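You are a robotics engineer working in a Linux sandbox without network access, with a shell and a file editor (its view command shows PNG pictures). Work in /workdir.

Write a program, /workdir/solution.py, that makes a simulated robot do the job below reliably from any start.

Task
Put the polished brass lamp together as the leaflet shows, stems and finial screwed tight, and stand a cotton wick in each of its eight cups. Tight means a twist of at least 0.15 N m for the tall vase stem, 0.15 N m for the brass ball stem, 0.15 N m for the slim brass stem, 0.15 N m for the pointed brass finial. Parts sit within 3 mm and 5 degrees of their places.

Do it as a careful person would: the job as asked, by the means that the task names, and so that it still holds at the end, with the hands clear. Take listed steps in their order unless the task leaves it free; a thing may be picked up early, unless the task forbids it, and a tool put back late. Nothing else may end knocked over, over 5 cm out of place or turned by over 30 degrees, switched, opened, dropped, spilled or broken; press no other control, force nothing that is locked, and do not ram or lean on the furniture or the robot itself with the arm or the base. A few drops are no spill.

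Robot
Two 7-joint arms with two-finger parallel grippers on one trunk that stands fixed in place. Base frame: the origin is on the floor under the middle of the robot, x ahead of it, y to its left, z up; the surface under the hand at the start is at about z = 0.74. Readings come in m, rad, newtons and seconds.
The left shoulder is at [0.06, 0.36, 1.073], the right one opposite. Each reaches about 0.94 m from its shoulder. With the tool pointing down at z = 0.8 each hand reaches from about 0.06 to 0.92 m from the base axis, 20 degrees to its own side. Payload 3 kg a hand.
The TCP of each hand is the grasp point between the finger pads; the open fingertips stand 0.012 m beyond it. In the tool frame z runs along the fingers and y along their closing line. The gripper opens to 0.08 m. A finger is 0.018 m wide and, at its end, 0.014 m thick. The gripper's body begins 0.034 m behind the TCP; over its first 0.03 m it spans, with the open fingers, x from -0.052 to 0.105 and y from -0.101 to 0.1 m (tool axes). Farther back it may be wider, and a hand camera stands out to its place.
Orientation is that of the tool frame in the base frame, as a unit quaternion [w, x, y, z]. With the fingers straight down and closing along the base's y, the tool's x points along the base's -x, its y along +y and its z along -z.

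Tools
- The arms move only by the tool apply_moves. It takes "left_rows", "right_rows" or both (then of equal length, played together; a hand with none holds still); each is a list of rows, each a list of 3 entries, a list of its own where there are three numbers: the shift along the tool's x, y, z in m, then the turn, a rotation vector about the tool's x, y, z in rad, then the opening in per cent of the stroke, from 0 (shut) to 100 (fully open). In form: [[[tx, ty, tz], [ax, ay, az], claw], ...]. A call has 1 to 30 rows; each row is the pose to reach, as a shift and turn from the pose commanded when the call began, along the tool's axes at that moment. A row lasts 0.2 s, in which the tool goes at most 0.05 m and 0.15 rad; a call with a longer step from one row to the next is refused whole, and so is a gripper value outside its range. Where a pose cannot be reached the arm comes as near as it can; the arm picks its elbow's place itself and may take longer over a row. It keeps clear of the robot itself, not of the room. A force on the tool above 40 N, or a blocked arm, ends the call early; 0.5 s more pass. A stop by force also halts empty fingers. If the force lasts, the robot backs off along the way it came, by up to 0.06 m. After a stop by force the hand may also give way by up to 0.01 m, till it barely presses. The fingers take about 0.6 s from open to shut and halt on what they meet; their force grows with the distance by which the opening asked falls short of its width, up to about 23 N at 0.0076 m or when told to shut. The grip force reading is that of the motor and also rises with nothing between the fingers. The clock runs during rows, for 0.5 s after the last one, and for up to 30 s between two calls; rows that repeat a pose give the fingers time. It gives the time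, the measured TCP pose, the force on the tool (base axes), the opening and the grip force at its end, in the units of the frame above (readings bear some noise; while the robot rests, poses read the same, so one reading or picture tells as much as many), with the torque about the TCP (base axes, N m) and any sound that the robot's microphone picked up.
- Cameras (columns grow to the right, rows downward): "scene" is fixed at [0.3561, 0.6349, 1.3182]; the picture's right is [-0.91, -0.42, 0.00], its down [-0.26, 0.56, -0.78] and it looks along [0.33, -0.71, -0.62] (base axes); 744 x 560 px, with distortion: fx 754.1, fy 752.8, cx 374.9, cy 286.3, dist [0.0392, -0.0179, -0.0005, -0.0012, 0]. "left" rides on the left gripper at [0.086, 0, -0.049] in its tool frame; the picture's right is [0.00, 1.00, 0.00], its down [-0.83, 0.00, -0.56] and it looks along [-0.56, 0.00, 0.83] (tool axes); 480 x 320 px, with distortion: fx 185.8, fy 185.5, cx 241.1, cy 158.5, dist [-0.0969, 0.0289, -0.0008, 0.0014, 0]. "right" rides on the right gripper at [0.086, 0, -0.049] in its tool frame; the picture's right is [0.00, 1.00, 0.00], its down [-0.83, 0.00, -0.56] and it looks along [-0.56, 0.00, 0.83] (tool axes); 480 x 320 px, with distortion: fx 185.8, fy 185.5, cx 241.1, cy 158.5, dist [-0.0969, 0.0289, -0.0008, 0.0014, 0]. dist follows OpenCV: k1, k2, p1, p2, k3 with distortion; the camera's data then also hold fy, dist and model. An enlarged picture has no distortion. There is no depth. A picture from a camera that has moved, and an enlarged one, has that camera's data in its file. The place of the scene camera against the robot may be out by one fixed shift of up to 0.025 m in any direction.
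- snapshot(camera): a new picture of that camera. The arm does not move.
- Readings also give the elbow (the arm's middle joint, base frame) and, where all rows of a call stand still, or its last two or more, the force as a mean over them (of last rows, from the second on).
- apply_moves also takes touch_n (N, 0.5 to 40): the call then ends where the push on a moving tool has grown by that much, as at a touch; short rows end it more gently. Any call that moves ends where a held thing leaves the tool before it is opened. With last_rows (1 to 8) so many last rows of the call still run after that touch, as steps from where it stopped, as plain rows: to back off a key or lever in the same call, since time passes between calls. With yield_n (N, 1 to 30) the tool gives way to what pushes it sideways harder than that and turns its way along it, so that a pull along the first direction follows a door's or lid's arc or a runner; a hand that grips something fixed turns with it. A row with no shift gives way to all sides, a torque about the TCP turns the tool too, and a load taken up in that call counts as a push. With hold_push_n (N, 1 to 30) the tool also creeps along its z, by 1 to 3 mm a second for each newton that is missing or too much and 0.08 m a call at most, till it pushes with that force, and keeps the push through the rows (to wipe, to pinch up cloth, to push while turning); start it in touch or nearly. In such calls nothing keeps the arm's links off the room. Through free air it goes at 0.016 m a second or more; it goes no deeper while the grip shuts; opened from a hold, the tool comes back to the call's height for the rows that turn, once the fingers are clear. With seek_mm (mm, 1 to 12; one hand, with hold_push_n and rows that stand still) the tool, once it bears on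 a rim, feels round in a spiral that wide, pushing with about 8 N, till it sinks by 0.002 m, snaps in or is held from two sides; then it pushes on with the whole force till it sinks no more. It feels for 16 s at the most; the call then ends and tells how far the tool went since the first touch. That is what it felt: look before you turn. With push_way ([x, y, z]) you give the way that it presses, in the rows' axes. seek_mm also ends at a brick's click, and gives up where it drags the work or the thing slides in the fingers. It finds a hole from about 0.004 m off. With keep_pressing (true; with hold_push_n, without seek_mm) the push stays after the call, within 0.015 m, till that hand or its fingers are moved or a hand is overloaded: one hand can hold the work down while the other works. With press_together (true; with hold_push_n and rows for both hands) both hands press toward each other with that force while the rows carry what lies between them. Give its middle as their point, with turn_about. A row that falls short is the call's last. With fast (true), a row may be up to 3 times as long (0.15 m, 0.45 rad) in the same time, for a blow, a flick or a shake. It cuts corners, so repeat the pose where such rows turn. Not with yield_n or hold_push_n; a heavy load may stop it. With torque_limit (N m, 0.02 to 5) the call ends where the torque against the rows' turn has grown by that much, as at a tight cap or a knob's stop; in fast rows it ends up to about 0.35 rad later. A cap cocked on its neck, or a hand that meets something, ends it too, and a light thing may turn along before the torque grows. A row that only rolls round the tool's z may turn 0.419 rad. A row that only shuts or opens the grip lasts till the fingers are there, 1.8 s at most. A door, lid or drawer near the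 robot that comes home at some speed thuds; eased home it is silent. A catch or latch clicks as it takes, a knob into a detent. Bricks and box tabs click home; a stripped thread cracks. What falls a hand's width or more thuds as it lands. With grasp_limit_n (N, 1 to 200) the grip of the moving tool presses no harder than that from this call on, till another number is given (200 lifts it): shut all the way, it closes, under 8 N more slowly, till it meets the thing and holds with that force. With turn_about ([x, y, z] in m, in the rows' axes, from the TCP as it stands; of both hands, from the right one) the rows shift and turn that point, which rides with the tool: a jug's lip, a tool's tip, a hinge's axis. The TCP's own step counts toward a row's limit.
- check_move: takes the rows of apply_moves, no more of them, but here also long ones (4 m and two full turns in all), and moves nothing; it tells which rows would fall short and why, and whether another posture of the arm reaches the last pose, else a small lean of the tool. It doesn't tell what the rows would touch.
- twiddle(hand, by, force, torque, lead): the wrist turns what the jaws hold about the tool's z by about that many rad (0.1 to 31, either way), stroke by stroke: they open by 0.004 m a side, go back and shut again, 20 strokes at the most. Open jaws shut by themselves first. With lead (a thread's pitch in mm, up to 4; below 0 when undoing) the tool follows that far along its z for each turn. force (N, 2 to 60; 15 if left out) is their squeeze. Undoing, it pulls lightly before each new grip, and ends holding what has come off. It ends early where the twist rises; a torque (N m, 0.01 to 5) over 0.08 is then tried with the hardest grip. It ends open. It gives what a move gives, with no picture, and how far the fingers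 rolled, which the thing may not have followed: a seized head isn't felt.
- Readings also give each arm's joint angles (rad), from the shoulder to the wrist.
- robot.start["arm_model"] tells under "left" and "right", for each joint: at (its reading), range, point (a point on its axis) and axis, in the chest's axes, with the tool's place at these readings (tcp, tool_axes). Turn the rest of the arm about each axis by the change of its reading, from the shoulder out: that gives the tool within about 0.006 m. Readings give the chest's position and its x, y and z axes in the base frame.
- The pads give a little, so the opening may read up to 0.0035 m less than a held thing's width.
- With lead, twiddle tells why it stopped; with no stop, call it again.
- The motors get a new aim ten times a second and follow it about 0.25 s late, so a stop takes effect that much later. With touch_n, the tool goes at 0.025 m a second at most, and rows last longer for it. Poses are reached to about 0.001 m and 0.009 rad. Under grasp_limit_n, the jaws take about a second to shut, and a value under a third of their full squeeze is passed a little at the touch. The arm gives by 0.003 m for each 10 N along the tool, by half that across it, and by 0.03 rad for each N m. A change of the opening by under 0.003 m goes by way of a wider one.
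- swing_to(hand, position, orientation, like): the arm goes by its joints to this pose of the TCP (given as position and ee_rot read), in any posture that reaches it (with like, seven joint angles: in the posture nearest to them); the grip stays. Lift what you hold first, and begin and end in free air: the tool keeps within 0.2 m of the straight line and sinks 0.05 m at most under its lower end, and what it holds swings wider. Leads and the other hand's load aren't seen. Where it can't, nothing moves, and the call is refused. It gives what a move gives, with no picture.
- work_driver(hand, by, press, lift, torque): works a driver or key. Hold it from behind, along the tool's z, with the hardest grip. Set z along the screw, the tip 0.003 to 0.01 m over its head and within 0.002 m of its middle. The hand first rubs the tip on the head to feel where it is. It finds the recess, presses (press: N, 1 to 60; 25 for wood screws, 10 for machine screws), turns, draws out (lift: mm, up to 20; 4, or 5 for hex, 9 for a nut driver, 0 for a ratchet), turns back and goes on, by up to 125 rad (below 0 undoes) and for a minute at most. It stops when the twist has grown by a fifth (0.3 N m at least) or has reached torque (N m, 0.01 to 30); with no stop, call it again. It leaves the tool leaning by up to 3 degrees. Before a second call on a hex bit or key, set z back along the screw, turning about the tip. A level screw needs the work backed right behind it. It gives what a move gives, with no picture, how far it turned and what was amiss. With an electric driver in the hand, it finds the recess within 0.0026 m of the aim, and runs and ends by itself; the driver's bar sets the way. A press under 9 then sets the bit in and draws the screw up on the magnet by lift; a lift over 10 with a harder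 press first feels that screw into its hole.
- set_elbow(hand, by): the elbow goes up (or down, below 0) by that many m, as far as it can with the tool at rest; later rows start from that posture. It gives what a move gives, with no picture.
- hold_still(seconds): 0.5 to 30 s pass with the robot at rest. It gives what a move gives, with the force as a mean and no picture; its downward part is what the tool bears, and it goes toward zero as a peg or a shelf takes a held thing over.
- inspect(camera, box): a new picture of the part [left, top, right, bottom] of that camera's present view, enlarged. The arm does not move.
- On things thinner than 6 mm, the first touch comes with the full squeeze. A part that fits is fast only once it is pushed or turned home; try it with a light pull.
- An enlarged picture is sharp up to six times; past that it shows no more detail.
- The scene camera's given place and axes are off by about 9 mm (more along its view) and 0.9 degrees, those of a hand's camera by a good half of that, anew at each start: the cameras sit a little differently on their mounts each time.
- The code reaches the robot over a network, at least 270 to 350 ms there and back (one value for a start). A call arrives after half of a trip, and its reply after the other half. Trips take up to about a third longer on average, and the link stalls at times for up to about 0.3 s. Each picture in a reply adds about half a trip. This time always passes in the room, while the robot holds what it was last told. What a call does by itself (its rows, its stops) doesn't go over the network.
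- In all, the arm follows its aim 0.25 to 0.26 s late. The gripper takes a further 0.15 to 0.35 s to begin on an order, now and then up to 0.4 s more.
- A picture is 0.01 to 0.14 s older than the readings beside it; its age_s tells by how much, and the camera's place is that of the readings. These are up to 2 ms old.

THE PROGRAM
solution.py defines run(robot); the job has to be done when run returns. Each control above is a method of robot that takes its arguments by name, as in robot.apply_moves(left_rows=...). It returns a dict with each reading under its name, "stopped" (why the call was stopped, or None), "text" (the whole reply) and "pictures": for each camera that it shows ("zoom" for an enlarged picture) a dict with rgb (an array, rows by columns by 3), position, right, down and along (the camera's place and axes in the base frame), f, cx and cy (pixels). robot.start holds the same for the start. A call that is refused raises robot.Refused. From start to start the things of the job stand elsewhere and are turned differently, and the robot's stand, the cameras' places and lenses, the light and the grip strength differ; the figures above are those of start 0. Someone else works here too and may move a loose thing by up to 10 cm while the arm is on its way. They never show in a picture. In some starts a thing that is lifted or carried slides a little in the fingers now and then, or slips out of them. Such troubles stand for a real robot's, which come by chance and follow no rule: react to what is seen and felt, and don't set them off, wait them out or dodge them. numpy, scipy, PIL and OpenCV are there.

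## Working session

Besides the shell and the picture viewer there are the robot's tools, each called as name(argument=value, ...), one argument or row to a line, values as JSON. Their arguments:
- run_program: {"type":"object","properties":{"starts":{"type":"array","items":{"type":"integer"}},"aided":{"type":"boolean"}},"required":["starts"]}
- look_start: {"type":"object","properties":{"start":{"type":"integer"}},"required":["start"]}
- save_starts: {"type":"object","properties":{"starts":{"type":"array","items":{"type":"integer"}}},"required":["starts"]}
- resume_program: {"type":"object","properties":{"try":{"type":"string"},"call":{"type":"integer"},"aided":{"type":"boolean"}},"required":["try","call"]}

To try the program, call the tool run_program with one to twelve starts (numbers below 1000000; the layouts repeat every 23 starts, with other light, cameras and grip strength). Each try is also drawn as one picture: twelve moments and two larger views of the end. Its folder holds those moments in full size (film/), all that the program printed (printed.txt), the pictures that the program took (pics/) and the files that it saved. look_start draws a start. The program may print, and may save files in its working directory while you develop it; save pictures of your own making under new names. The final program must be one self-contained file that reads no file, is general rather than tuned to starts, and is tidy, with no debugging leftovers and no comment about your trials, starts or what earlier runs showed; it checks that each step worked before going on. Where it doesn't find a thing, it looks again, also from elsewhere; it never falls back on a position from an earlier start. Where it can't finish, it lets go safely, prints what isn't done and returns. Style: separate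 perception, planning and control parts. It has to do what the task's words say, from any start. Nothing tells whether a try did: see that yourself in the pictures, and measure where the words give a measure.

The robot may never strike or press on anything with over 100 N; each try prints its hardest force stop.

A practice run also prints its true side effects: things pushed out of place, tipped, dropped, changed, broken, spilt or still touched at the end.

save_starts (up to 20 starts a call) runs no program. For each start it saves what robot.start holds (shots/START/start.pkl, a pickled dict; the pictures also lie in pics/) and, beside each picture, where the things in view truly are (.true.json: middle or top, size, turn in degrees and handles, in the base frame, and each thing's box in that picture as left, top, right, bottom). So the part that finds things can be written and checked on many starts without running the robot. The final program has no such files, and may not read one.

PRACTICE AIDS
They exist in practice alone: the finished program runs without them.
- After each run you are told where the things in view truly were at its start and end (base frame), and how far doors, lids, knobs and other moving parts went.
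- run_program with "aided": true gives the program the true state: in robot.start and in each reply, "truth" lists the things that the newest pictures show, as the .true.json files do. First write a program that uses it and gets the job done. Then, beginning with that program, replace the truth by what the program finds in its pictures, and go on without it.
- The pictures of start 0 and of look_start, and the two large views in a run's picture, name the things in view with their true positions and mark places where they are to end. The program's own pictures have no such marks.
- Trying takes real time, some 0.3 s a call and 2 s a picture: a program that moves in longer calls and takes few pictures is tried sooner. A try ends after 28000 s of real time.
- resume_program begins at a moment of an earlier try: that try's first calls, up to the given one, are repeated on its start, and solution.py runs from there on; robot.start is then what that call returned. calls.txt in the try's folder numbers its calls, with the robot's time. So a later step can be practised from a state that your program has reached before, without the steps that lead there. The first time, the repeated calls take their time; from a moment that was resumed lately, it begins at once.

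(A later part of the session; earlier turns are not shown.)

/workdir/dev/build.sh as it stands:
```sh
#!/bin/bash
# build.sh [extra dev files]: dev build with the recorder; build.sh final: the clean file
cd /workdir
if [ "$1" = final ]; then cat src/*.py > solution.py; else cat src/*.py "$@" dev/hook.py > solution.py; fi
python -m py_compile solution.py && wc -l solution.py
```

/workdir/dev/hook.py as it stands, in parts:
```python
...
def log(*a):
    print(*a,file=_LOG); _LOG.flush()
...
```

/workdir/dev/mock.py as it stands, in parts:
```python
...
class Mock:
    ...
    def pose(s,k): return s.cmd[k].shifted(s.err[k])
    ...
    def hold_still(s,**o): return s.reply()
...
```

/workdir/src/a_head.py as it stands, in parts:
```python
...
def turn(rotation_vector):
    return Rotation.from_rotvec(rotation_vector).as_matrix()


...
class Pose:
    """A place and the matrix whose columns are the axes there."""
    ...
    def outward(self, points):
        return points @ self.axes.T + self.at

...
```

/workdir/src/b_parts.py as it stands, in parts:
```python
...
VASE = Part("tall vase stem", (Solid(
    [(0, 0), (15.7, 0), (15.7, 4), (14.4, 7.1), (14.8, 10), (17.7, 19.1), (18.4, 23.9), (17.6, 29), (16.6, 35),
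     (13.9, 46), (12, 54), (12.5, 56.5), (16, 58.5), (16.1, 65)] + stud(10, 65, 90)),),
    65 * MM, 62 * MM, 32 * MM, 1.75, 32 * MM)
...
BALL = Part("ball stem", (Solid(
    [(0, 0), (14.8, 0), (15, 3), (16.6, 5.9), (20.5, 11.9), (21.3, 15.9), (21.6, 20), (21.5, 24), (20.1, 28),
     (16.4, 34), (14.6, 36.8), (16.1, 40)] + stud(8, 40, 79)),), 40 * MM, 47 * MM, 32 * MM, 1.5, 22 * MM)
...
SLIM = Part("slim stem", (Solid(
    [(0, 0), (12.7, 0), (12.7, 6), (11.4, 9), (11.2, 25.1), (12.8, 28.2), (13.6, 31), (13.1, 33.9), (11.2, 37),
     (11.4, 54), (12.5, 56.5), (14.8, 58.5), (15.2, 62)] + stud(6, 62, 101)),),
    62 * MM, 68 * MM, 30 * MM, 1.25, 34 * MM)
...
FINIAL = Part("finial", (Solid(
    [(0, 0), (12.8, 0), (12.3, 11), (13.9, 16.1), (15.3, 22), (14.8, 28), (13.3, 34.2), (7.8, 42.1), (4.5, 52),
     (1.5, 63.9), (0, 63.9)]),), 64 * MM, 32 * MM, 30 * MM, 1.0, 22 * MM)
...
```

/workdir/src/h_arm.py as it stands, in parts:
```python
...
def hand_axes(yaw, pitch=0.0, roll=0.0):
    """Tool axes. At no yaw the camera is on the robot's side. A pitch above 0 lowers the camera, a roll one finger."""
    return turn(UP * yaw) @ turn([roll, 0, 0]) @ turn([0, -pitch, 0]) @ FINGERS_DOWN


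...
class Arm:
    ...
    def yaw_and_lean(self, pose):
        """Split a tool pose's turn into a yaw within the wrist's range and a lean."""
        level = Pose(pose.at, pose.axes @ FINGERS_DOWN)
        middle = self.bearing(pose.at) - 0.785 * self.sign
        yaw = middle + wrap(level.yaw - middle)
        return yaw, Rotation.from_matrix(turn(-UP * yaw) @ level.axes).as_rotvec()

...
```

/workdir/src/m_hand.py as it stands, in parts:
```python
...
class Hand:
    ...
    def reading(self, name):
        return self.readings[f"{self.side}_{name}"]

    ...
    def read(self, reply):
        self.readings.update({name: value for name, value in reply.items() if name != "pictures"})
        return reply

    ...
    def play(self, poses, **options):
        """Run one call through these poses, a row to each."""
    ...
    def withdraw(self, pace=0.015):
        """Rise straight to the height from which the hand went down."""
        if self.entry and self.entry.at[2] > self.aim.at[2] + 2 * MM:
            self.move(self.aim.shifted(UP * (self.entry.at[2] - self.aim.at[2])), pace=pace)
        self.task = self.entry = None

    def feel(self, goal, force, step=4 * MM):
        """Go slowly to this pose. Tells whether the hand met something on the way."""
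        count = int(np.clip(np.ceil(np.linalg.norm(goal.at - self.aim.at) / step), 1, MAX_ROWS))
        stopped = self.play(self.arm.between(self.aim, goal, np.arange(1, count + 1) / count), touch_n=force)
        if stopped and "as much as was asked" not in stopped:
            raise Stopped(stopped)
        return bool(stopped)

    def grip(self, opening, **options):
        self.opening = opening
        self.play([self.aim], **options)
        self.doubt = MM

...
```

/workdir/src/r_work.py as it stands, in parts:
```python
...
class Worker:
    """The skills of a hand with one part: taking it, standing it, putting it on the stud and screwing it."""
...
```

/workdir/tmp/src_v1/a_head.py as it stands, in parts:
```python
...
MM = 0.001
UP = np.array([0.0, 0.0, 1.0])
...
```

```bash
cd /workdir && cat src/r_work.py src/s_job.py
```

```text
SEATED = 0.18
TWISTS = (0.25, 0.21, 0.18, 0.16)


class HoleSearch:
    """A belief about where a stud truly is, which each miss with the bore narrows down."""

    def __init__(self, centre, capture):
        steps = np.arange(-3.4, 3.41, 0.2) * MM
        offsets = np.array([(x, y, 0) for x in steps for y in steps])
        spread = np.linalg.norm(offsets, axis=1)
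        self.places, self.capture = centre + offsets, capture
        self.belief = np.exp(-0.5 * (spread / (0.7 * MM)) ** 2) + 0.03 * np.exp(-0.5 * (spread / (1.6 * MM)) ** 2)

    def catches(self, aims):
        return np.exp(-(apart(aims[..., None, :], self.places) / self.capture) ** 3)

    def best(self):
        return self.places[(self.catches(self.places) @ self.belief).argmax()]

    def missed(self, aim):
        self.belief *= 1 - 0.85 * self.catches(aim)


class Worker:
    """The skills of a hand with one part: taking it, standing it, putting it on the stud and screwing it."""

    def __init__(self, hand, bench):
        self.hand, self.bench = hand, bench
        self.hold_seen = True

    def sight(self, thing, reach):
        """Look closely at a thing and correct its pose. Gives the picture."""
        view = self.hand.zoom_on([thing], reach + 5 * MM)
        pose, support = locate(thing, view, reach, self.bench.hiding(thing))
        note("sight", thing, pose, support)
        if support < 0.45:
            raise Lost(thing, "is not where it was")
        self.bench.place(thing, pose)
        return view

    def take(self, thing, grasp):
        """Pick up a thing, looking at it again on the way down."""
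        hand, hold, planned = self.hand, grasp.hold, replace(thing)

        def over(height):
            if np.linalg.norm(thing.ends - planned.ends, axis=1).max() > 5 * MM:
                raise Shifted(f"the {thing.part.name} is off the place that was planned for")
            return grasp.pose.shifted(thing.middle - planned.middle + UP * height)

        def descend(height):
            if hand.feel(over(height), 6) and hand.pose.at[2] > over(height + 3 * MM).at[2]:
                raise Missed(thing, "could not be got at")

        hand.opening = hold.gap
        hand.enter(grasp.pose, UP * grasp.lift, self.bench.space())
        views = [self.sight(thing, 0.02)]
        descend(0.036)
        views.append(self.sight(thing, 6 * MM))
        thing.pose = triangulate(thing, views, self.bench.hiding(thing))
        note("both", thing, thing.pose)
        descend(0.0)
        hand.grip(0, grasp_limit_n=8 if thing.part is WICK else 200)
        if not -4.5 * MM < hand.width - hold.width < 5 * MM:
            hand.grip(hold.gap)
            raise Missed(thing, "did not come between the fingers")
        hand.take_up(thing, hold, hold.after if hold.thin and not thing.fallen else self.measure_hold(thing))
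        note("held", thing, hand.held)
        hand.move(hand.aim.shifted(UP * 0.008), pace=0.004)
        hand.withdraw(0.02)

    def measure_hold(self, thing):
        """The pose in the tool's frame of a thing that is gripped but still rests where it was."""
        view = self.hand.zoom_on([thing], 6 * MM)
        pose, support = fit(thing.model, [view], SLIDING, 2.5 * MM, self.bench.hiding(thing), thing.part.balance)
        note("gripped", thing, pose, support)
        return self.hand.tool_in(view).inverse() @ (pose if support > 0.35 else thing.pose)

    def check_hold(self):
        """See whether the part has slid in the fingers, and note how it sits now. Tells whether it has."""
        hand, thing = self.hand, self.hand.load
        view = hand.zoom_on([thing], 0.012)
        pose, support, before = refit_held(thing, hand.tool_in(view), view, hand.hold.thin)
        shift = np.linalg.norm(Thing(thing.part, pose).ends - thing.ends, axis=1).max()
        note("hold", thing, pose, support, before, shift, hand.tool_in(view).inverse() @ pose)
        self.hold_seen = max(support, before) > 0.3
        slid = self.hold_seen and shift > 0.7 * MM and support > before + 0.1
        if slid:
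            hand.take_up(thing, hand.hold, hand.tool_in(view).inverse() @ pose)
        return slid

    def carry_to(self, spot, aside=0.0):
        """Carry the part to over a spot. Gives the tool pose that sets it there."""
        hand, thing = self.hand, self.hand.load
        for _ in range(4):
            pose = footing(hand.arm, thing.part, spot, hand.held, hand.hold.gap)[1]
            if pose is None:
                raise NoWay(f"the {thing.part.name} can't be set down as it is held")
            hand.enter(pose, UP * spot.lift - aside * pose.axes[:, 0], self.bench.space([thing]), 0.025)
            if not self.check_hold():
                return pose
        raise Trouble(f"the {thing.part.name} keeps sliding in the fingers")

    def carry_to_lamp(self, spot, top, aside=0.0):
        """Carry the part to over a spot on this part of the lamp. Gives its yaw there, and a picture of the lamp."""
        yaw = (self.carry_to(spot, aside) @ self.hand.held).yaw
        if not self.hold_seen:
            raise Trouble(f"the {self.hand.load.part.name} can't be made out in the fingers")
        before = top.pose.at
        view = self.sight(top, 8 * MM)
        if apart(top.pose.at, before) > 6 * MM:
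            raise Shifted("the lamp has moved")
        return yaw, view

    def tool_for(self, base, yaw):
        return upright(*base, yaw) @ self.hand.held.inverse()

    def lower(self, height, force, step):
        """Lower the part's base to this height. Tells whether it met something on the way."""
        return self.hand.feel(self.hand.aim.shifted(UP * (height - self.hand.load.pose.at[2])), force, step)

    def let_go(self):
        hand = self.hand
        hand.load = None
        hand.grip(hand.hold.gap)

    def stand(self, spot):
        """Set the part down on the table. A wick is too light and soft to be felt landing."""
        hand, thing = self.hand, self.hand.load
        pose = self.carry_to(spot)
        depth = -0.3 * MM if thing.part is WICK and self.hold_seen else 5 * MM
        hand.move(pose.shifted(UP * 0.045), pace=0.02)
        if not hand.feel(pose.shifted(UP * 0.007), 4):
            hand.feel(pose.shifted(-UP * depth), 3.5, 1.2 * MM)
        elif self.hold_seen:
            self.bench.taken.append(spot.pose.at)
            raise Trouble(f"something stands where the {thing.part.name} was to go")
        self.let_go()
        thing.pose = upright(*spot.pose.at, thing.pose.yaw)
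        hand.withdraw()
        self.sight(thing, 0.012)

    def stud_place(self, view):
        """Where the tip of the lamp's stud is. A loose part round it may be off its middle."""
        lamp = self.bench.lamp
        if lamp.stem is not lamp.parts[-1]:
            pose, _ = fit(lamp.stem.model, [view], SLIDING[:2] * 0.06, MM, self.bench.hiding(lamp.stem))
            lamp.place(lamp.stem, pose)
        return lamp.tip

    def find_stud(self, tip, yaw):
        """Dab the part lightly on the stud's tip till its bore goes over it."""
        hand, thing = self.hand, self.hand.load
        search = HoleSearch(tip, 0.3 * self.bench.lamp.stem.part.solids[0].outline[-3, 0])
        hand.move(self.tool_for(tip + UP * 0.025, yaw), pace=0.015)
        self.check_hold()
        for attempt in range(30):
            hand.move(self.tool_for(search.best() + UP * 3.5 * MM, yaw), pace=0.008)
            blocked = self.lower(tip[2] - 4 * MM, 2.5, 0.8 * MM)
            note("peck", blocked, thing.pose.at - tip)
            if not blocked or thing.pose.at[2] < tip[2] - 2.7 * MM:
                return
            search.missed(thing.pose.at)
            hand.move(hand.aim.shifted(UP * 4 * MM), pace=0.004)
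            if attempt % 3 == 0:
                self.check_hold()
        raise Trouble(f"the {thing.part.name} does not go over the stud")

    def mount(self, spot):
        """Lower the part over the lamp's stud till it rests on the part below or on its thread, and leave it there."""
        hand, thing, lamp = self.hand, self.hand.load, self.bench.lamp
        yaw, view = self.carry_to_lamp(spot, lamp.parts[-1], 0.03 if thing.part.cups else 0.0)
        self.find_stud(self.stud_place(view), yaw)
        rest = lamp.seat + UP * TURNS * thing.part.lead * MM
        for force in (5, 8):
            self.lower(rest[2] - 2.5 * MM, force, 2 * MM)
            note("rest", thing.pose.at - lamp.tip, thing.pose.at[2] - rest[2])
            if thing.pose.at[2] < rest[2] + 2.5 * MM:
                break
        else:
            raise Trouble(f"the {thing.part.name} sticks on the stud")
        self.let_go()
        thing.pose = upright(*rest, thing.pose.yaw)
        self.bench.forget(thing)
        lamp.parts.append(thing)
        hand.withdraw()
        self.sight(thing, 4 * MM)

    def turn_top(self, by, twist):
        """Set the hand squarely round the lamp's top part and turn it. Tells whether the twist rose as high as asked."""
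        hand, lamp = self.hand, self.bench.lamp
        top = lamp.parts[-1]
        axes = hand_axes(hand.arm.yaw_and_lean(hand.aim)[0])
        hand.feel(Pose(top.pose.outward(UP * top.part.grip_height), axes), 6, 2.5 * MM)
        rolled, risen = hand.twiddle(by=by, torque=twist, lead=float(np.copysign(top.part.lead, by)))
        turns = np.clip(np.copysign(rolled, by) / (2 * np.pi), lamp.turns_left - TURNS, lamp.turns_left)
        top.pose = top.pose.shifted(-UP * turns * top.part.lead * MM)
        return risen

    def screw(self, grasp):
        """Run the lamp's top part down its thread and tighten it as far as the fingers can."""
        hand, lamp = self.hand, self.bench.lamp
        top = lamp.parts[-1]
        hand.opening = grasp.hold.gap
        hand.enter(grasp.pose, UP * grasp.lift, self.bench.space())
        seated = any(self.turn_top(by, SEATED) for by in (14, 9, 9))
        if lamp.turns_left > 1:
            self.turn_top(2 * np.pi * (lamp.turns_left - TURNS) - 1, 1.0)
            hand.grip(grasp.hold.gap)
            raise Trouble(f"the {top.part.name} went askew on its thread")
        top.pose = top.pose.shifted(-UP * lamp.turns_left * top.part.lead * MM)
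        if any(self.turn_top(1, twist) for twist in TWISTS if twist > SEATED or not seated) or seated:
            lamp.tight.add(top.part)
        note("screwed", top, seated, top.part in lamp.tight)
        hand.grip(grasp.hold.gap)
        hand.withdraw()
        self.sight(top, 4 * MM)

    def set_wick(self, spot, dish, cup):
        """Stand the wick in a cup."""
        hand, wick = self.hand, self.hand.load
        yaw, _ = self.carry_to_lamp(spot, dish)
        hand.move(self.tool_for(dish.floor_of(cup) + UP * 0.02, yaw), pace=0.015)
        self.check_hold()
        floor = cup_floor(dish, cup, hand.zoom(dish.floor_of(cup), 0.022), self.bench.hiding(dish))
        note("floor", floor - dish.floor_of(cup))
        correction = np.zeros(3)
        for _ in range(5):
            hand.move(*(self.tool_for(floor + correction + UP * height, yaw) for height in (0.013, 0.008)), pace=0.008)
            error = (wick.pose.at - floor) * (1, 1, 0)
            if np.linalg.norm(error) < 0.8 * MM:
                break
            correction -= 0.5 * error
        self.lower(floor[2] + 0.8 * MM, 3, 1.5 * MM)
        note("cup", wick.pose.at - floor)
        if wick.pose.at[2] > floor[2] + 4 * MM:
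            raise Trouble("the wick does not go into its cup")
        self.let_go()
        wick.pose = Pose(floor)
        self.bench.forget(wick)
        self.bench.lamp.wicks[dish, cup] = wick
        hand.withdraw()

    def wick_astray(self, dish, cup, tolerance):
        """Look at the wick in a cup. Tells whether it leans or is off the cup's middle."""
        wick = self.bench.lamp.wicks[dish, cup]
        view = self.sight(wick, 6 * MM)
        offset = apart(wick.pose.at, cup_floor(dish, cup, view, self.bench.hiding(dish)))
        lean = lean_of(wick, view, self.bench.hiding(wick))
        note("wick", offset, lean)
        return offset > tolerance or lean > 0.1


# --------------------------------------------------------------------------
# The job
# --------------------------------------------------------------------------

class Job:
    """Chooses the next step from what is known of the table, and deals with steps that go wrong."""

    PATIENCE = 30

    def __init__(self, robot):
        self.robot = robot
        readings = dict(robot.start)
        self.hands = {side: Hand(robot, side, readings) for side in SIDES}
        self.bench = Bench(Clutter())
        self.scout = Scout(self.hands, self.bench)
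        self.origin = self.destination = None
        self.vetted, self.lost, self.unchecked = set(), [], []
        self.tries = Counter()

    @property
    def foot(self):
        return self.bench.lamp.parts[0]

    @property
    def site(self):
        """Where the lamp is to be built."""
        return self.foot.pose.at if self.destination is None else self.destination

    @property
    def planned_lamp(self):
        return self.bench.lamp if self.destination is None else Lamp([Thing(FOOT, Pose(self.destination))])

    def worker(self, arm):
        return Worker(self.scout.call(arm), self.bench)

    def choose_site(self):
        """Choose where to build. Once a part is on the foot, the lamp stays where it is."""
        self.origin, site = self.foot.pose.at, self.bench.choose_site()
        movable = len(self.bench.lamp.parts) == 1 and self.tries[self.foot] < 4
        self.destination = site if movable and apart(site, self.origin) > 5 * MM else None
        self.vetted.clear()

    def shift(self, thing, grasp, target):
        note("SHIFT", thing, grasp.arm.side, grasp.hold.pitch, grasp.hold.width, grasp.cost, target.pose.at)
        self.tries[thing] += 1
        worker = self.worker(grasp.arm)
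        worker.take(thing, grasp)
        worker.stand(target)

    def settle_foot(self):
        """Carry the foot to the site, or else build where it stands."""
        bench, target = self.bench, self.bench.spot_for(self.foot, self.site)
        free = all(apart(thing.middle, self.site) > FOOT.radius + thing.part.radius + 4 * MM for thing in bench.loose)
        grasp = find_grasp(FOOT, bench.spot_of(self.foot), target) if free and self.tries[self.foot] < 4 else None
        if grasp:
            self.shift(self.foot, grasp, target)
        else:
            self.vetted.clear()
        self.origin, self.destination = self.foot.pose.at, None

    def relocate(self, thing, urgent):
        """Move a thing to a handy place, or first a neighbour that is in the way. Tells whether there was a way."""
        bench, lamp = self.bench, self.planned_lamp

        def handy(place, moved=thing):
            return bench.handy(moved, lamp, place) and (moved is thing or apart(place, thing.middle) > 0.18)

        options = [(thing, handy, 0.0)]
        if not bench.ways_to_lift(thing)[1]:
            options += [(other, partial(handy, moved=other), 0.0) for other in bench.blockers(thing)]
        options += [(thing, handy, give) for give in (5 * MM, 0.01)]
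        if urgent or thing.fallen:
            options += [(thing, lambda place: apart(place, thing.pose.at) > 0.05, give) for give in (0.0, 0.01, 0.016)]
        for moved, suits, give in options:
            plan = bench.plan_shift(moved, self.site, suits, give) if self.tries[moved] < 6 else None
            if plan:
                self.shift(moved, *plan)
                return True
        return False

    def vet(self, thing):
        """Move a thing now if it would be hard to take when its turn comes."""
        if self.bench.handy(thing, self.planned_lamp) or self.tries[thing] >= 3 or not self.relocate(thing, False):
            self.vetted.add(thing)

    def park(self, hand):
        """Stand what a hand holds on a free place."""
        bench, thing = self.bench, hand.load
        worker = self.worker(hand.arm)
        worker.check_hold()
        for place in bench.parking_places(thing, self.site, [hand.arm]):
            spot = bench.spot_for(thing, place)
            if footing(hand.arm, thing.part, spot, hand.held, hand.hold.gap)[1]:
                self.vetted.discard(thing)
                return worker.stand(spot)
        raise Hopeless(f"there is no place to stand the {thing.part.name} on")

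    def add_part(self, part):
        bench = self.bench
        thing = next((thing for thing in bench.loose if thing.part is part), None)
        if thing is None:
            raise Hopeless(f"the {part.name} was not found")
        target = bench.seat_for(thing)
        grasp = None if thing.fallen else find_grasp(part, bench.spot_of(thing), target)
        if grasp:
            note("PART", thing, grasp.arm.side, grasp.cost)
            worker = self.worker(grasp.arm)
            worker.take(thing, grasp)
            worker.mount(target)
        elif not self.relocate(thing, True):
            raise Hopeless(f"the {part.name} can't be got at")

    def tighten(self, top):
        """Screw the lamp's top part tight. The dish under it may turn along, so that has to be looked at afterwards."""
        lamp = self.bench.lamp
        grasp = min(map(self.bench.screwing_grasp, ARMS.values()),
                    key=lambda grasp: grasp.cost + 3 * apart(self.hands[grasp.arm.side].aim.at, top.pose.at))
        self.tries[top.part] += 1
        self.unchecked = lamp.dishes + list(lamp.wicks) * (top.part is SLIM)
        if grasp.cost < np.inf:
            self.worker(grasp.arm).screw(grasp)

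    def add_wick(self, dish, cup):
        """Fill a cup with the nearest wick that can be brought there. One that is astray in it is set right."""
        bench, floor = self.bench, dish.floor_of(cup)
        wicks = sorted((thing for thing in bench.loose if thing.part is WICK),
                       key=lambda wick: np.linalg.norm(wick.middle - floor))
        wicks = [wick for wick in wicks[:1] if np.linalg.norm(wick.middle - floor) < 0.035] or wicks
        for wick in wicks:
            target = bench.cup_for(wick, dish, cup)
            grasp = None if wick.fallen else find_grasp(WICK, bench.spot_of(wick), target)
            if grasp:
                note("WICK", wick, grasp.arm.side, grasp.hold.pitch, grasp.cost)
                worker = self.worker(grasp.arm)
                worker.take(wick, grasp)
                self.tries[dish, cup] += 1
                worker.set_wick(target, dish, cup)
                if len(bench.lamp.wicks) == ALL_PARTS.count(WICK):
                    self.unchecked = bench.lamp.dishes + list(bench.lamp.wicks)
                if worker.wick_astray(dish, cup, 2 * MM):
                    self.redo(dish, cup)
                return
        if not any(self.relocate(wick, True) for wick in wicks):
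            self.tries[dish, cup] = self.PATIENCE

    def redo(self, dish, cup):
        """Have a wick that is astray in its cup set anew, if a hand can get at it."""
        bench, wick = self.bench, self.bench.lamp.wicks[dish, cup]
        if self.tries[dish, cup] < 3 and find_grasp(WICK, bench.spot_of(wick), bench.cup_for(wick, dish, cup)):
            bench.forget(wick)
            bench.loose.append(wick)
            self.vetted.add(wick)

    def check(self, item):
        """Look at a dish of the lamp, or at the wick in one of its cups."""
        lamp = self.bench.lamp
        if item in lamp.parts and not self.scout.confirm(item):
            raise Lost(item, "can't be made out")
        if item in lamp.wicks:
            wick, seen = lamp.wicks[item], False
            for hand in self.scout.visit(self.bench.vantages(wick, 3)):
                with suppress(Lost):
                    if not Worker(hand, self.bench).wick_astray(*item, 3 * MM):
                        return
                    seen = True
            if not seen:
                raise Lost(wick, "can't be made out in its cup")
            self.redo(*item)

    def step(self):
        """Take the next step. Tells whether there was one."""
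        bench, lamp, top = self.bench, self.bench.lamp, self.bench.lamp.parts[-1]
        laden = [hand for hand in self.hands.values() if hand.load]
        unvetted = [thing for thing in bench.loose if thing not in self.vetted]
        cups = [cup for cup in lamp.empty_cups if self.tries[cup] < 6]
        if self.lost:
            self.scout.find_again(self.lost.pop())
        elif laden:
            self.park(laden[0])
        elif self.origin is None or apart(self.foot.pose.at, self.origin) > 0.02:
            self.choose_site()
        elif unvetted:
            self.vet(min(unvetted, key=lambda thing: apart(thing.pose.at, self.site)))
        elif self.destination is not None:
            self.settle_foot()
        elif top.part.lead and top.part not in lamp.tight and self.tries[top.part] < 3:
            self.tighten(top)
        elif self.unchecked:
            self.check(self.unchecked.pop(0))
        elif cups:
            self.add_wick(*cups[0])
        elif len(lamp.parts) < len(BRASS_PARTS):
            self.add_part(BRASS_PARTS[len(lamp.parts)])
        else:
            return False
        return True

    def recover(self, trouble):
        """Back out of a step that went wrong."""
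        note("TROUBLE", type(trouble).__name__, trouble)
        if isinstance(trouble, Lost):
            self.lost.append(trouble.thing)
        for hand in self.hands.values():
            if hand.task and type(trouble) not in (Shifted, Lost):
                self.bench.shunned.append((hand.arm, hand.task))
            try:
                hand.withdraw()
            except Lost as slip:
                self.lost.append(slip.thing)

    def build(self):
        for _ in range(self.PATIENCE):
            try:
                while self.step():
                    pass
                return
            except Hopeless:
                raise
            except (Trouble, self.robot.Refused) as trouble:
                self.recover(trouble)
        raise Hopeless("too many steps went wrong")

    def stand_clear(self):
        """Put down what is still held, and take both hands away."""
        for hand in self.hands.values():
            with suppress(Trouble, self.robot.Refused):
                hand.withdraw()
                if hand.load:
                    self.park(hand)
            with suppress(Trouble, self.robot.Refused):
                hand.withdraw()
                self.scout.rest(hand)

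    def undone(self):
        """List what is not done."""
        lamp = self.bench.lamp
        faults = [f"the {part.name} is not on the lamp" for part in BRASS_PARTS[max(len(lamp.parts), 1):]]
        faults += [f"the {thing.part.name} is not known to be tight" for thing in lamp.parts
                   if thing.part.lead and thing.part not in lamp.tight]
        empty = ALL_PARTS.count(WICK) - len(lamp.wicks)
        return faults + [f"{empty} of the cups have no wick"] * (empty > 0)


def run(robot):
    job = Job(robot)
    try:
        job.scout.survey()
        job.build()
    except (Trouble, robot.Refused) as trouble:
        print(f"Stopped: {trouble}.")
    job.stand_clear()
    faults = job.undone()
    print(f"Not done: {'; '.join(faults)}." if faults else "The lamp is together and has a wick in each cup.")
```

```bash
cd /workdir; ls runs | tail -30; ls dev
```

```text
006_start8
007_start8
008_start8
009_start0
009_start1
009_start13
009_start16
009_start18
009_start2
009_start3
009_start7
010_start9
011_start8
012_start9
013_start8
014_start1
014_start16
014_start18
014_start2
014_start4
014_start7
015_start0
015_start10
015_start11
015_start3
015_start5
015_start6
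015_start8
015_start9
mock
base0.py
build.sh
e1.py
e2.py
e3.py
e4.py
ed.py
geo.py
hook.py
hull.py
hull2.py
lib.py
m1.py
mkb.py
mock.py
q1.py
q2.py
q3.py
r1.py
refine.py
sheet.py
t1.py
t10.py
t11.py
t12.py
t13.py
t2.py
t3.py
t4.py
t5.py
t6.py
t7.py
t8.py
t9.py
tr.py
v1.py
x1.py
x2.py
x3.py
```

```bash
cd /workdir && ls runs/015_start0 | head -20; cat runs/015_start0/printed.txt | head; grep -n "twidd" runs/015_start{0,9,11}/log.txt | cut -c1-420 | head -60
```

```text
calls.txt
ck117.z
ck136.z
film
film.png
log.txt
pics
printed.txt
rec.pkl
solution.py
CRASH ^^^^^^^^^^^^^^^^^^^^^^^^^^^^^^^^^^^^^^^^^^^^^^^^^^
  File "solution.py", line 1205, in route
    raise NoWay(f"the {arm.side} arm finds no free way")
<run_path>.NoWay: the right arm finds no free way

runs/015_start9/log.txt:320:#243 583s twidd l n0 [0.6223, -0.0503, 0.8677] F [0.7, 0.0, -0.3] w 0.0489 0.1 {'hand': 'left', 'by': 31, 'force': 15, 'torque': 0.25, 'lead': 1.75} ['fingers rolled: 19.373', 'strokes: 7']
runs/015_start9/log.txt:321:#244 607s twidd l n0 [0.6221, -0.0502, 0.8679] F [0.4, 0.5, 0.2] w 0.0488 0.1 {'hand': 'left', 'by': 31, 'force': 15, 'torque': 0.25, 'lead': 1.75} ['fingers rolled: 0.017', 'strokes: 2', 'stopped: the twist at the wrist rose to the torque asked for']
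runs/015_start9/log.txt:411:#297 781s twidd r n0 [0.622, -0.0514, 0.9321] F [0.3, 0.0, -0.3] w 0.0484 0.0 {'hand': 'right', 'by': 31, 'force': 15, 'torque': 0.25, 'lead': 1.5} ['fingers rolled: 17.628', 'strokes: 7']
runs/015_start9/log.txt:412:#298 820s twidd r n0 [0.622, -0.0506, 0.932] F [-0.6, 0.1, 0.5] w 0.0484 0.1 {'hand': 'right', 'by': 31, 'force': 15, 'torque': 0.25, 'lead': 1.5} ['fingers rolled: 3.56', 'strokes: 4', 'stopped: the twist at the wrist rose to the torque asked for']
runs/015_start9/log.txt:662:#445 1207s twidd l n0 [0.6218, -0.0509, 1.0222] F [0.1, 1.1, 0.3] w 0.0455 0.1 {'hand': 'left', 'by': 31, 'force': 15, 'torque': 0.25, 'lead': 1.25} ['fingers rolled: 19.199', 'strokes: 7']
runs/015_start9/log.txt:663:#446 1270s twidd l n0 [0.6216, -0.0507, 1.0232] F [0.5, 0.2, 0.8] w 0.0455 0.1 {'hand': 'left', 'by': 31, 'force': 15, 'torque': 0.25, 'lead': 1.25} ['fingers rolled: 12.566', 'strokes: 5']
runs/015_start9/log.txt:664:#447 1340s twidd l n0 [0.6209, -0.0513, 1.0238] F [0.3, -0.3, 0.1] w 0.0454 0.0 {'hand': 'left', 'by': 31, 'force': 15, 'torque': 0.25, 'lead': 1.25} ['fingers rolled: 15.708', 'strokes: 6']
runs/015_start9/log.txt:665:#448 1408s twidd l n0 [0.6216, -0.0502, 1.0242] F [-0.2, 1.1, -0.4] w 0.0451 0.0 {'hand': 'left', 'by': 31, 'force': 15, 'torque': 0.25, 'lead': 1.25} ['fingers rolled: 15.882', 'strokes: 6']
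runs/015_start11/log.txt:343:#273 656s twidd l n0 [0.6113, 0.0599, 0.8675] F [-0.1, 0.0, 0.1] w 0.048 0.1 {'hand': 'left', 'by': 31, 'force': 15, 'torque': 0.25, 'lead': 1.75} ['fingers rolled: 18.71', 'strokes: 8', 'stopped: the twist at the wrist rose to the torque asked for']
runs/015_start11/log.txt:436:#328 841s twidd r n0 [0.6111, 0.0598, 0.9315] F [0.7, 0.2, 0.6] w 0.0484 0.0 {'hand': 'right', 'by': 31, 'force': 15, 'torque': 0.25, 'lead': 1.5} ['fingers rolled: 17.628', 'strokes: 7']
runs/015_start11/log.txt:437:#329 881s twidd r n0 [0.6111, 0.0596, 0.9314] F [0.2, 0.3, 0.1] w 0.0481 0.0 {'hand': 'right', 'by': 31, 'force': 15, 'torque': 0.25, 'lead': 1.5} ['fingers rolled: 3.979', 'strokes: 4', 'stopped: the twist at the wrist rose to the torque asked for']
runs/015_start11/log.txt:680:#472 1264s twidd l n0 [0.6109, 0.061, 1.0214] F [0.4, 0.5, -0.3] w 0.0449 0.1 {'hand': 'left', 'by': 31, 'force': 15, 'torque': 0.25, 'lead': 1.25} ['fingers rolled: 19.548', 'strokes: 7']
runs/015_start11/log.txt:681:#473 1303s twidd l n0 [0.6112, 0.0598, 1.0214] F [-0.3, -0.6, -0.5] w 0.0453 0.1 {'hand': 'left', 'by': 31, 'force': 15, 'torque': 0.25, 'lead': 1.25} ['fingers rolled: 4.747', 'strokes: 4', 'stopped: the twist at the wrist rose to the torque asked for']
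runs/015_start11/log.txt:828:#557 1551s twidd l n0 [0.611, 0.0595, 1.0775] F [-0.1, 0.6, -0.3] w 0.0475 0.0 {'hand': 'left', 'by': 31, 'force': 15, 'torque': 0.25, 'lead': 1.0} ['fingers rolled: 19.548', 'strokes: 7']
runs/015_start11/log.txt:829:#558 1617s twidd l n0 [0.6106, 0.0598, 1.0759] F [1.2, -0.1, 0.9] w 0.047 0.0 {'hand': 'left', 'by': 31, 'force': 15, 'torque': 0.25, 'lead': 1.0} ['fingers rolled: 15.359', 'strokes: 6']
runs/015_start11/log.txt:830:#559 1653s twidd l n0 [0.6108, 0.0599, 1.0759] F [0.0, -0.3, 0.2] w 0.0461 0.1 {'hand': 'left', 'by': 31, 'force': 15, 'torque': 0.25, 'lead': 1.0} ['fingers rolled: 3.211', 'strokes: 4', 'stopped: the twist at the wrist rose to the torque asked for']
```

```bash
cd /workdir && cat > dev/x4.py <<'EOF'

# dev: measure the torque at which the fingers slip on a tightened part
_screw=Worker.screw
def _tq(hand,n=6):
    return np.mean([hand.read(hand.robot.hold_still(seconds=0.5))[hand.side+'_ft_torque'][2] for _ in range(n)])
def _measuring_screw(self,grasp):
    _screw(self,grasp)
    import os
    if int(os.getcwd().split('start')[-1]) not in (0,7,12,14): return
    hand,top=self.hand,self.bench.lamp.parts[-1]
    heights={SLIM:(0.066,0.068,0.070),FINIAL:(0.028,0.030,0.032),VASE:(0.062,),BALL:(0.047,)}[top.part]
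    hand.entry=hand.aim
    axes=hand_axes(hand.arm.yaw_and_lean(grasp.pose)[0])
    for h in heights[::-1]:
        p=Pose(top.pose.outward(UP*h),axes)
        hand.feel(p,6,2.5*MM)
        z=_tq(hand)
        hand.grip(0,grasp_limit_n=200); g=hand.reading('grip_force'); w=hand.width
        out=[]
        for k in range(2):
            a=hand.aim
            hand.play([a@Pose(np.zeros(3),turn(UP*0.06*i)) for i in range(1,6)])
            out.append(round(z-_tq(hand,5),3))
        hand.grip(grasp.hold.gap)
        hand.play([hand.aim@Pose(np.zeros(3),turn(-UP*0.1*i)) for i in range(1,7)])
        log('SLIP',top.part.name,h,'grip',g,w,out)
    hand.withdraw()
Worker.screw=_measuring_screw
EOF
dev/build.sh dev/x4.py
```

```text
2764 solution.py
```

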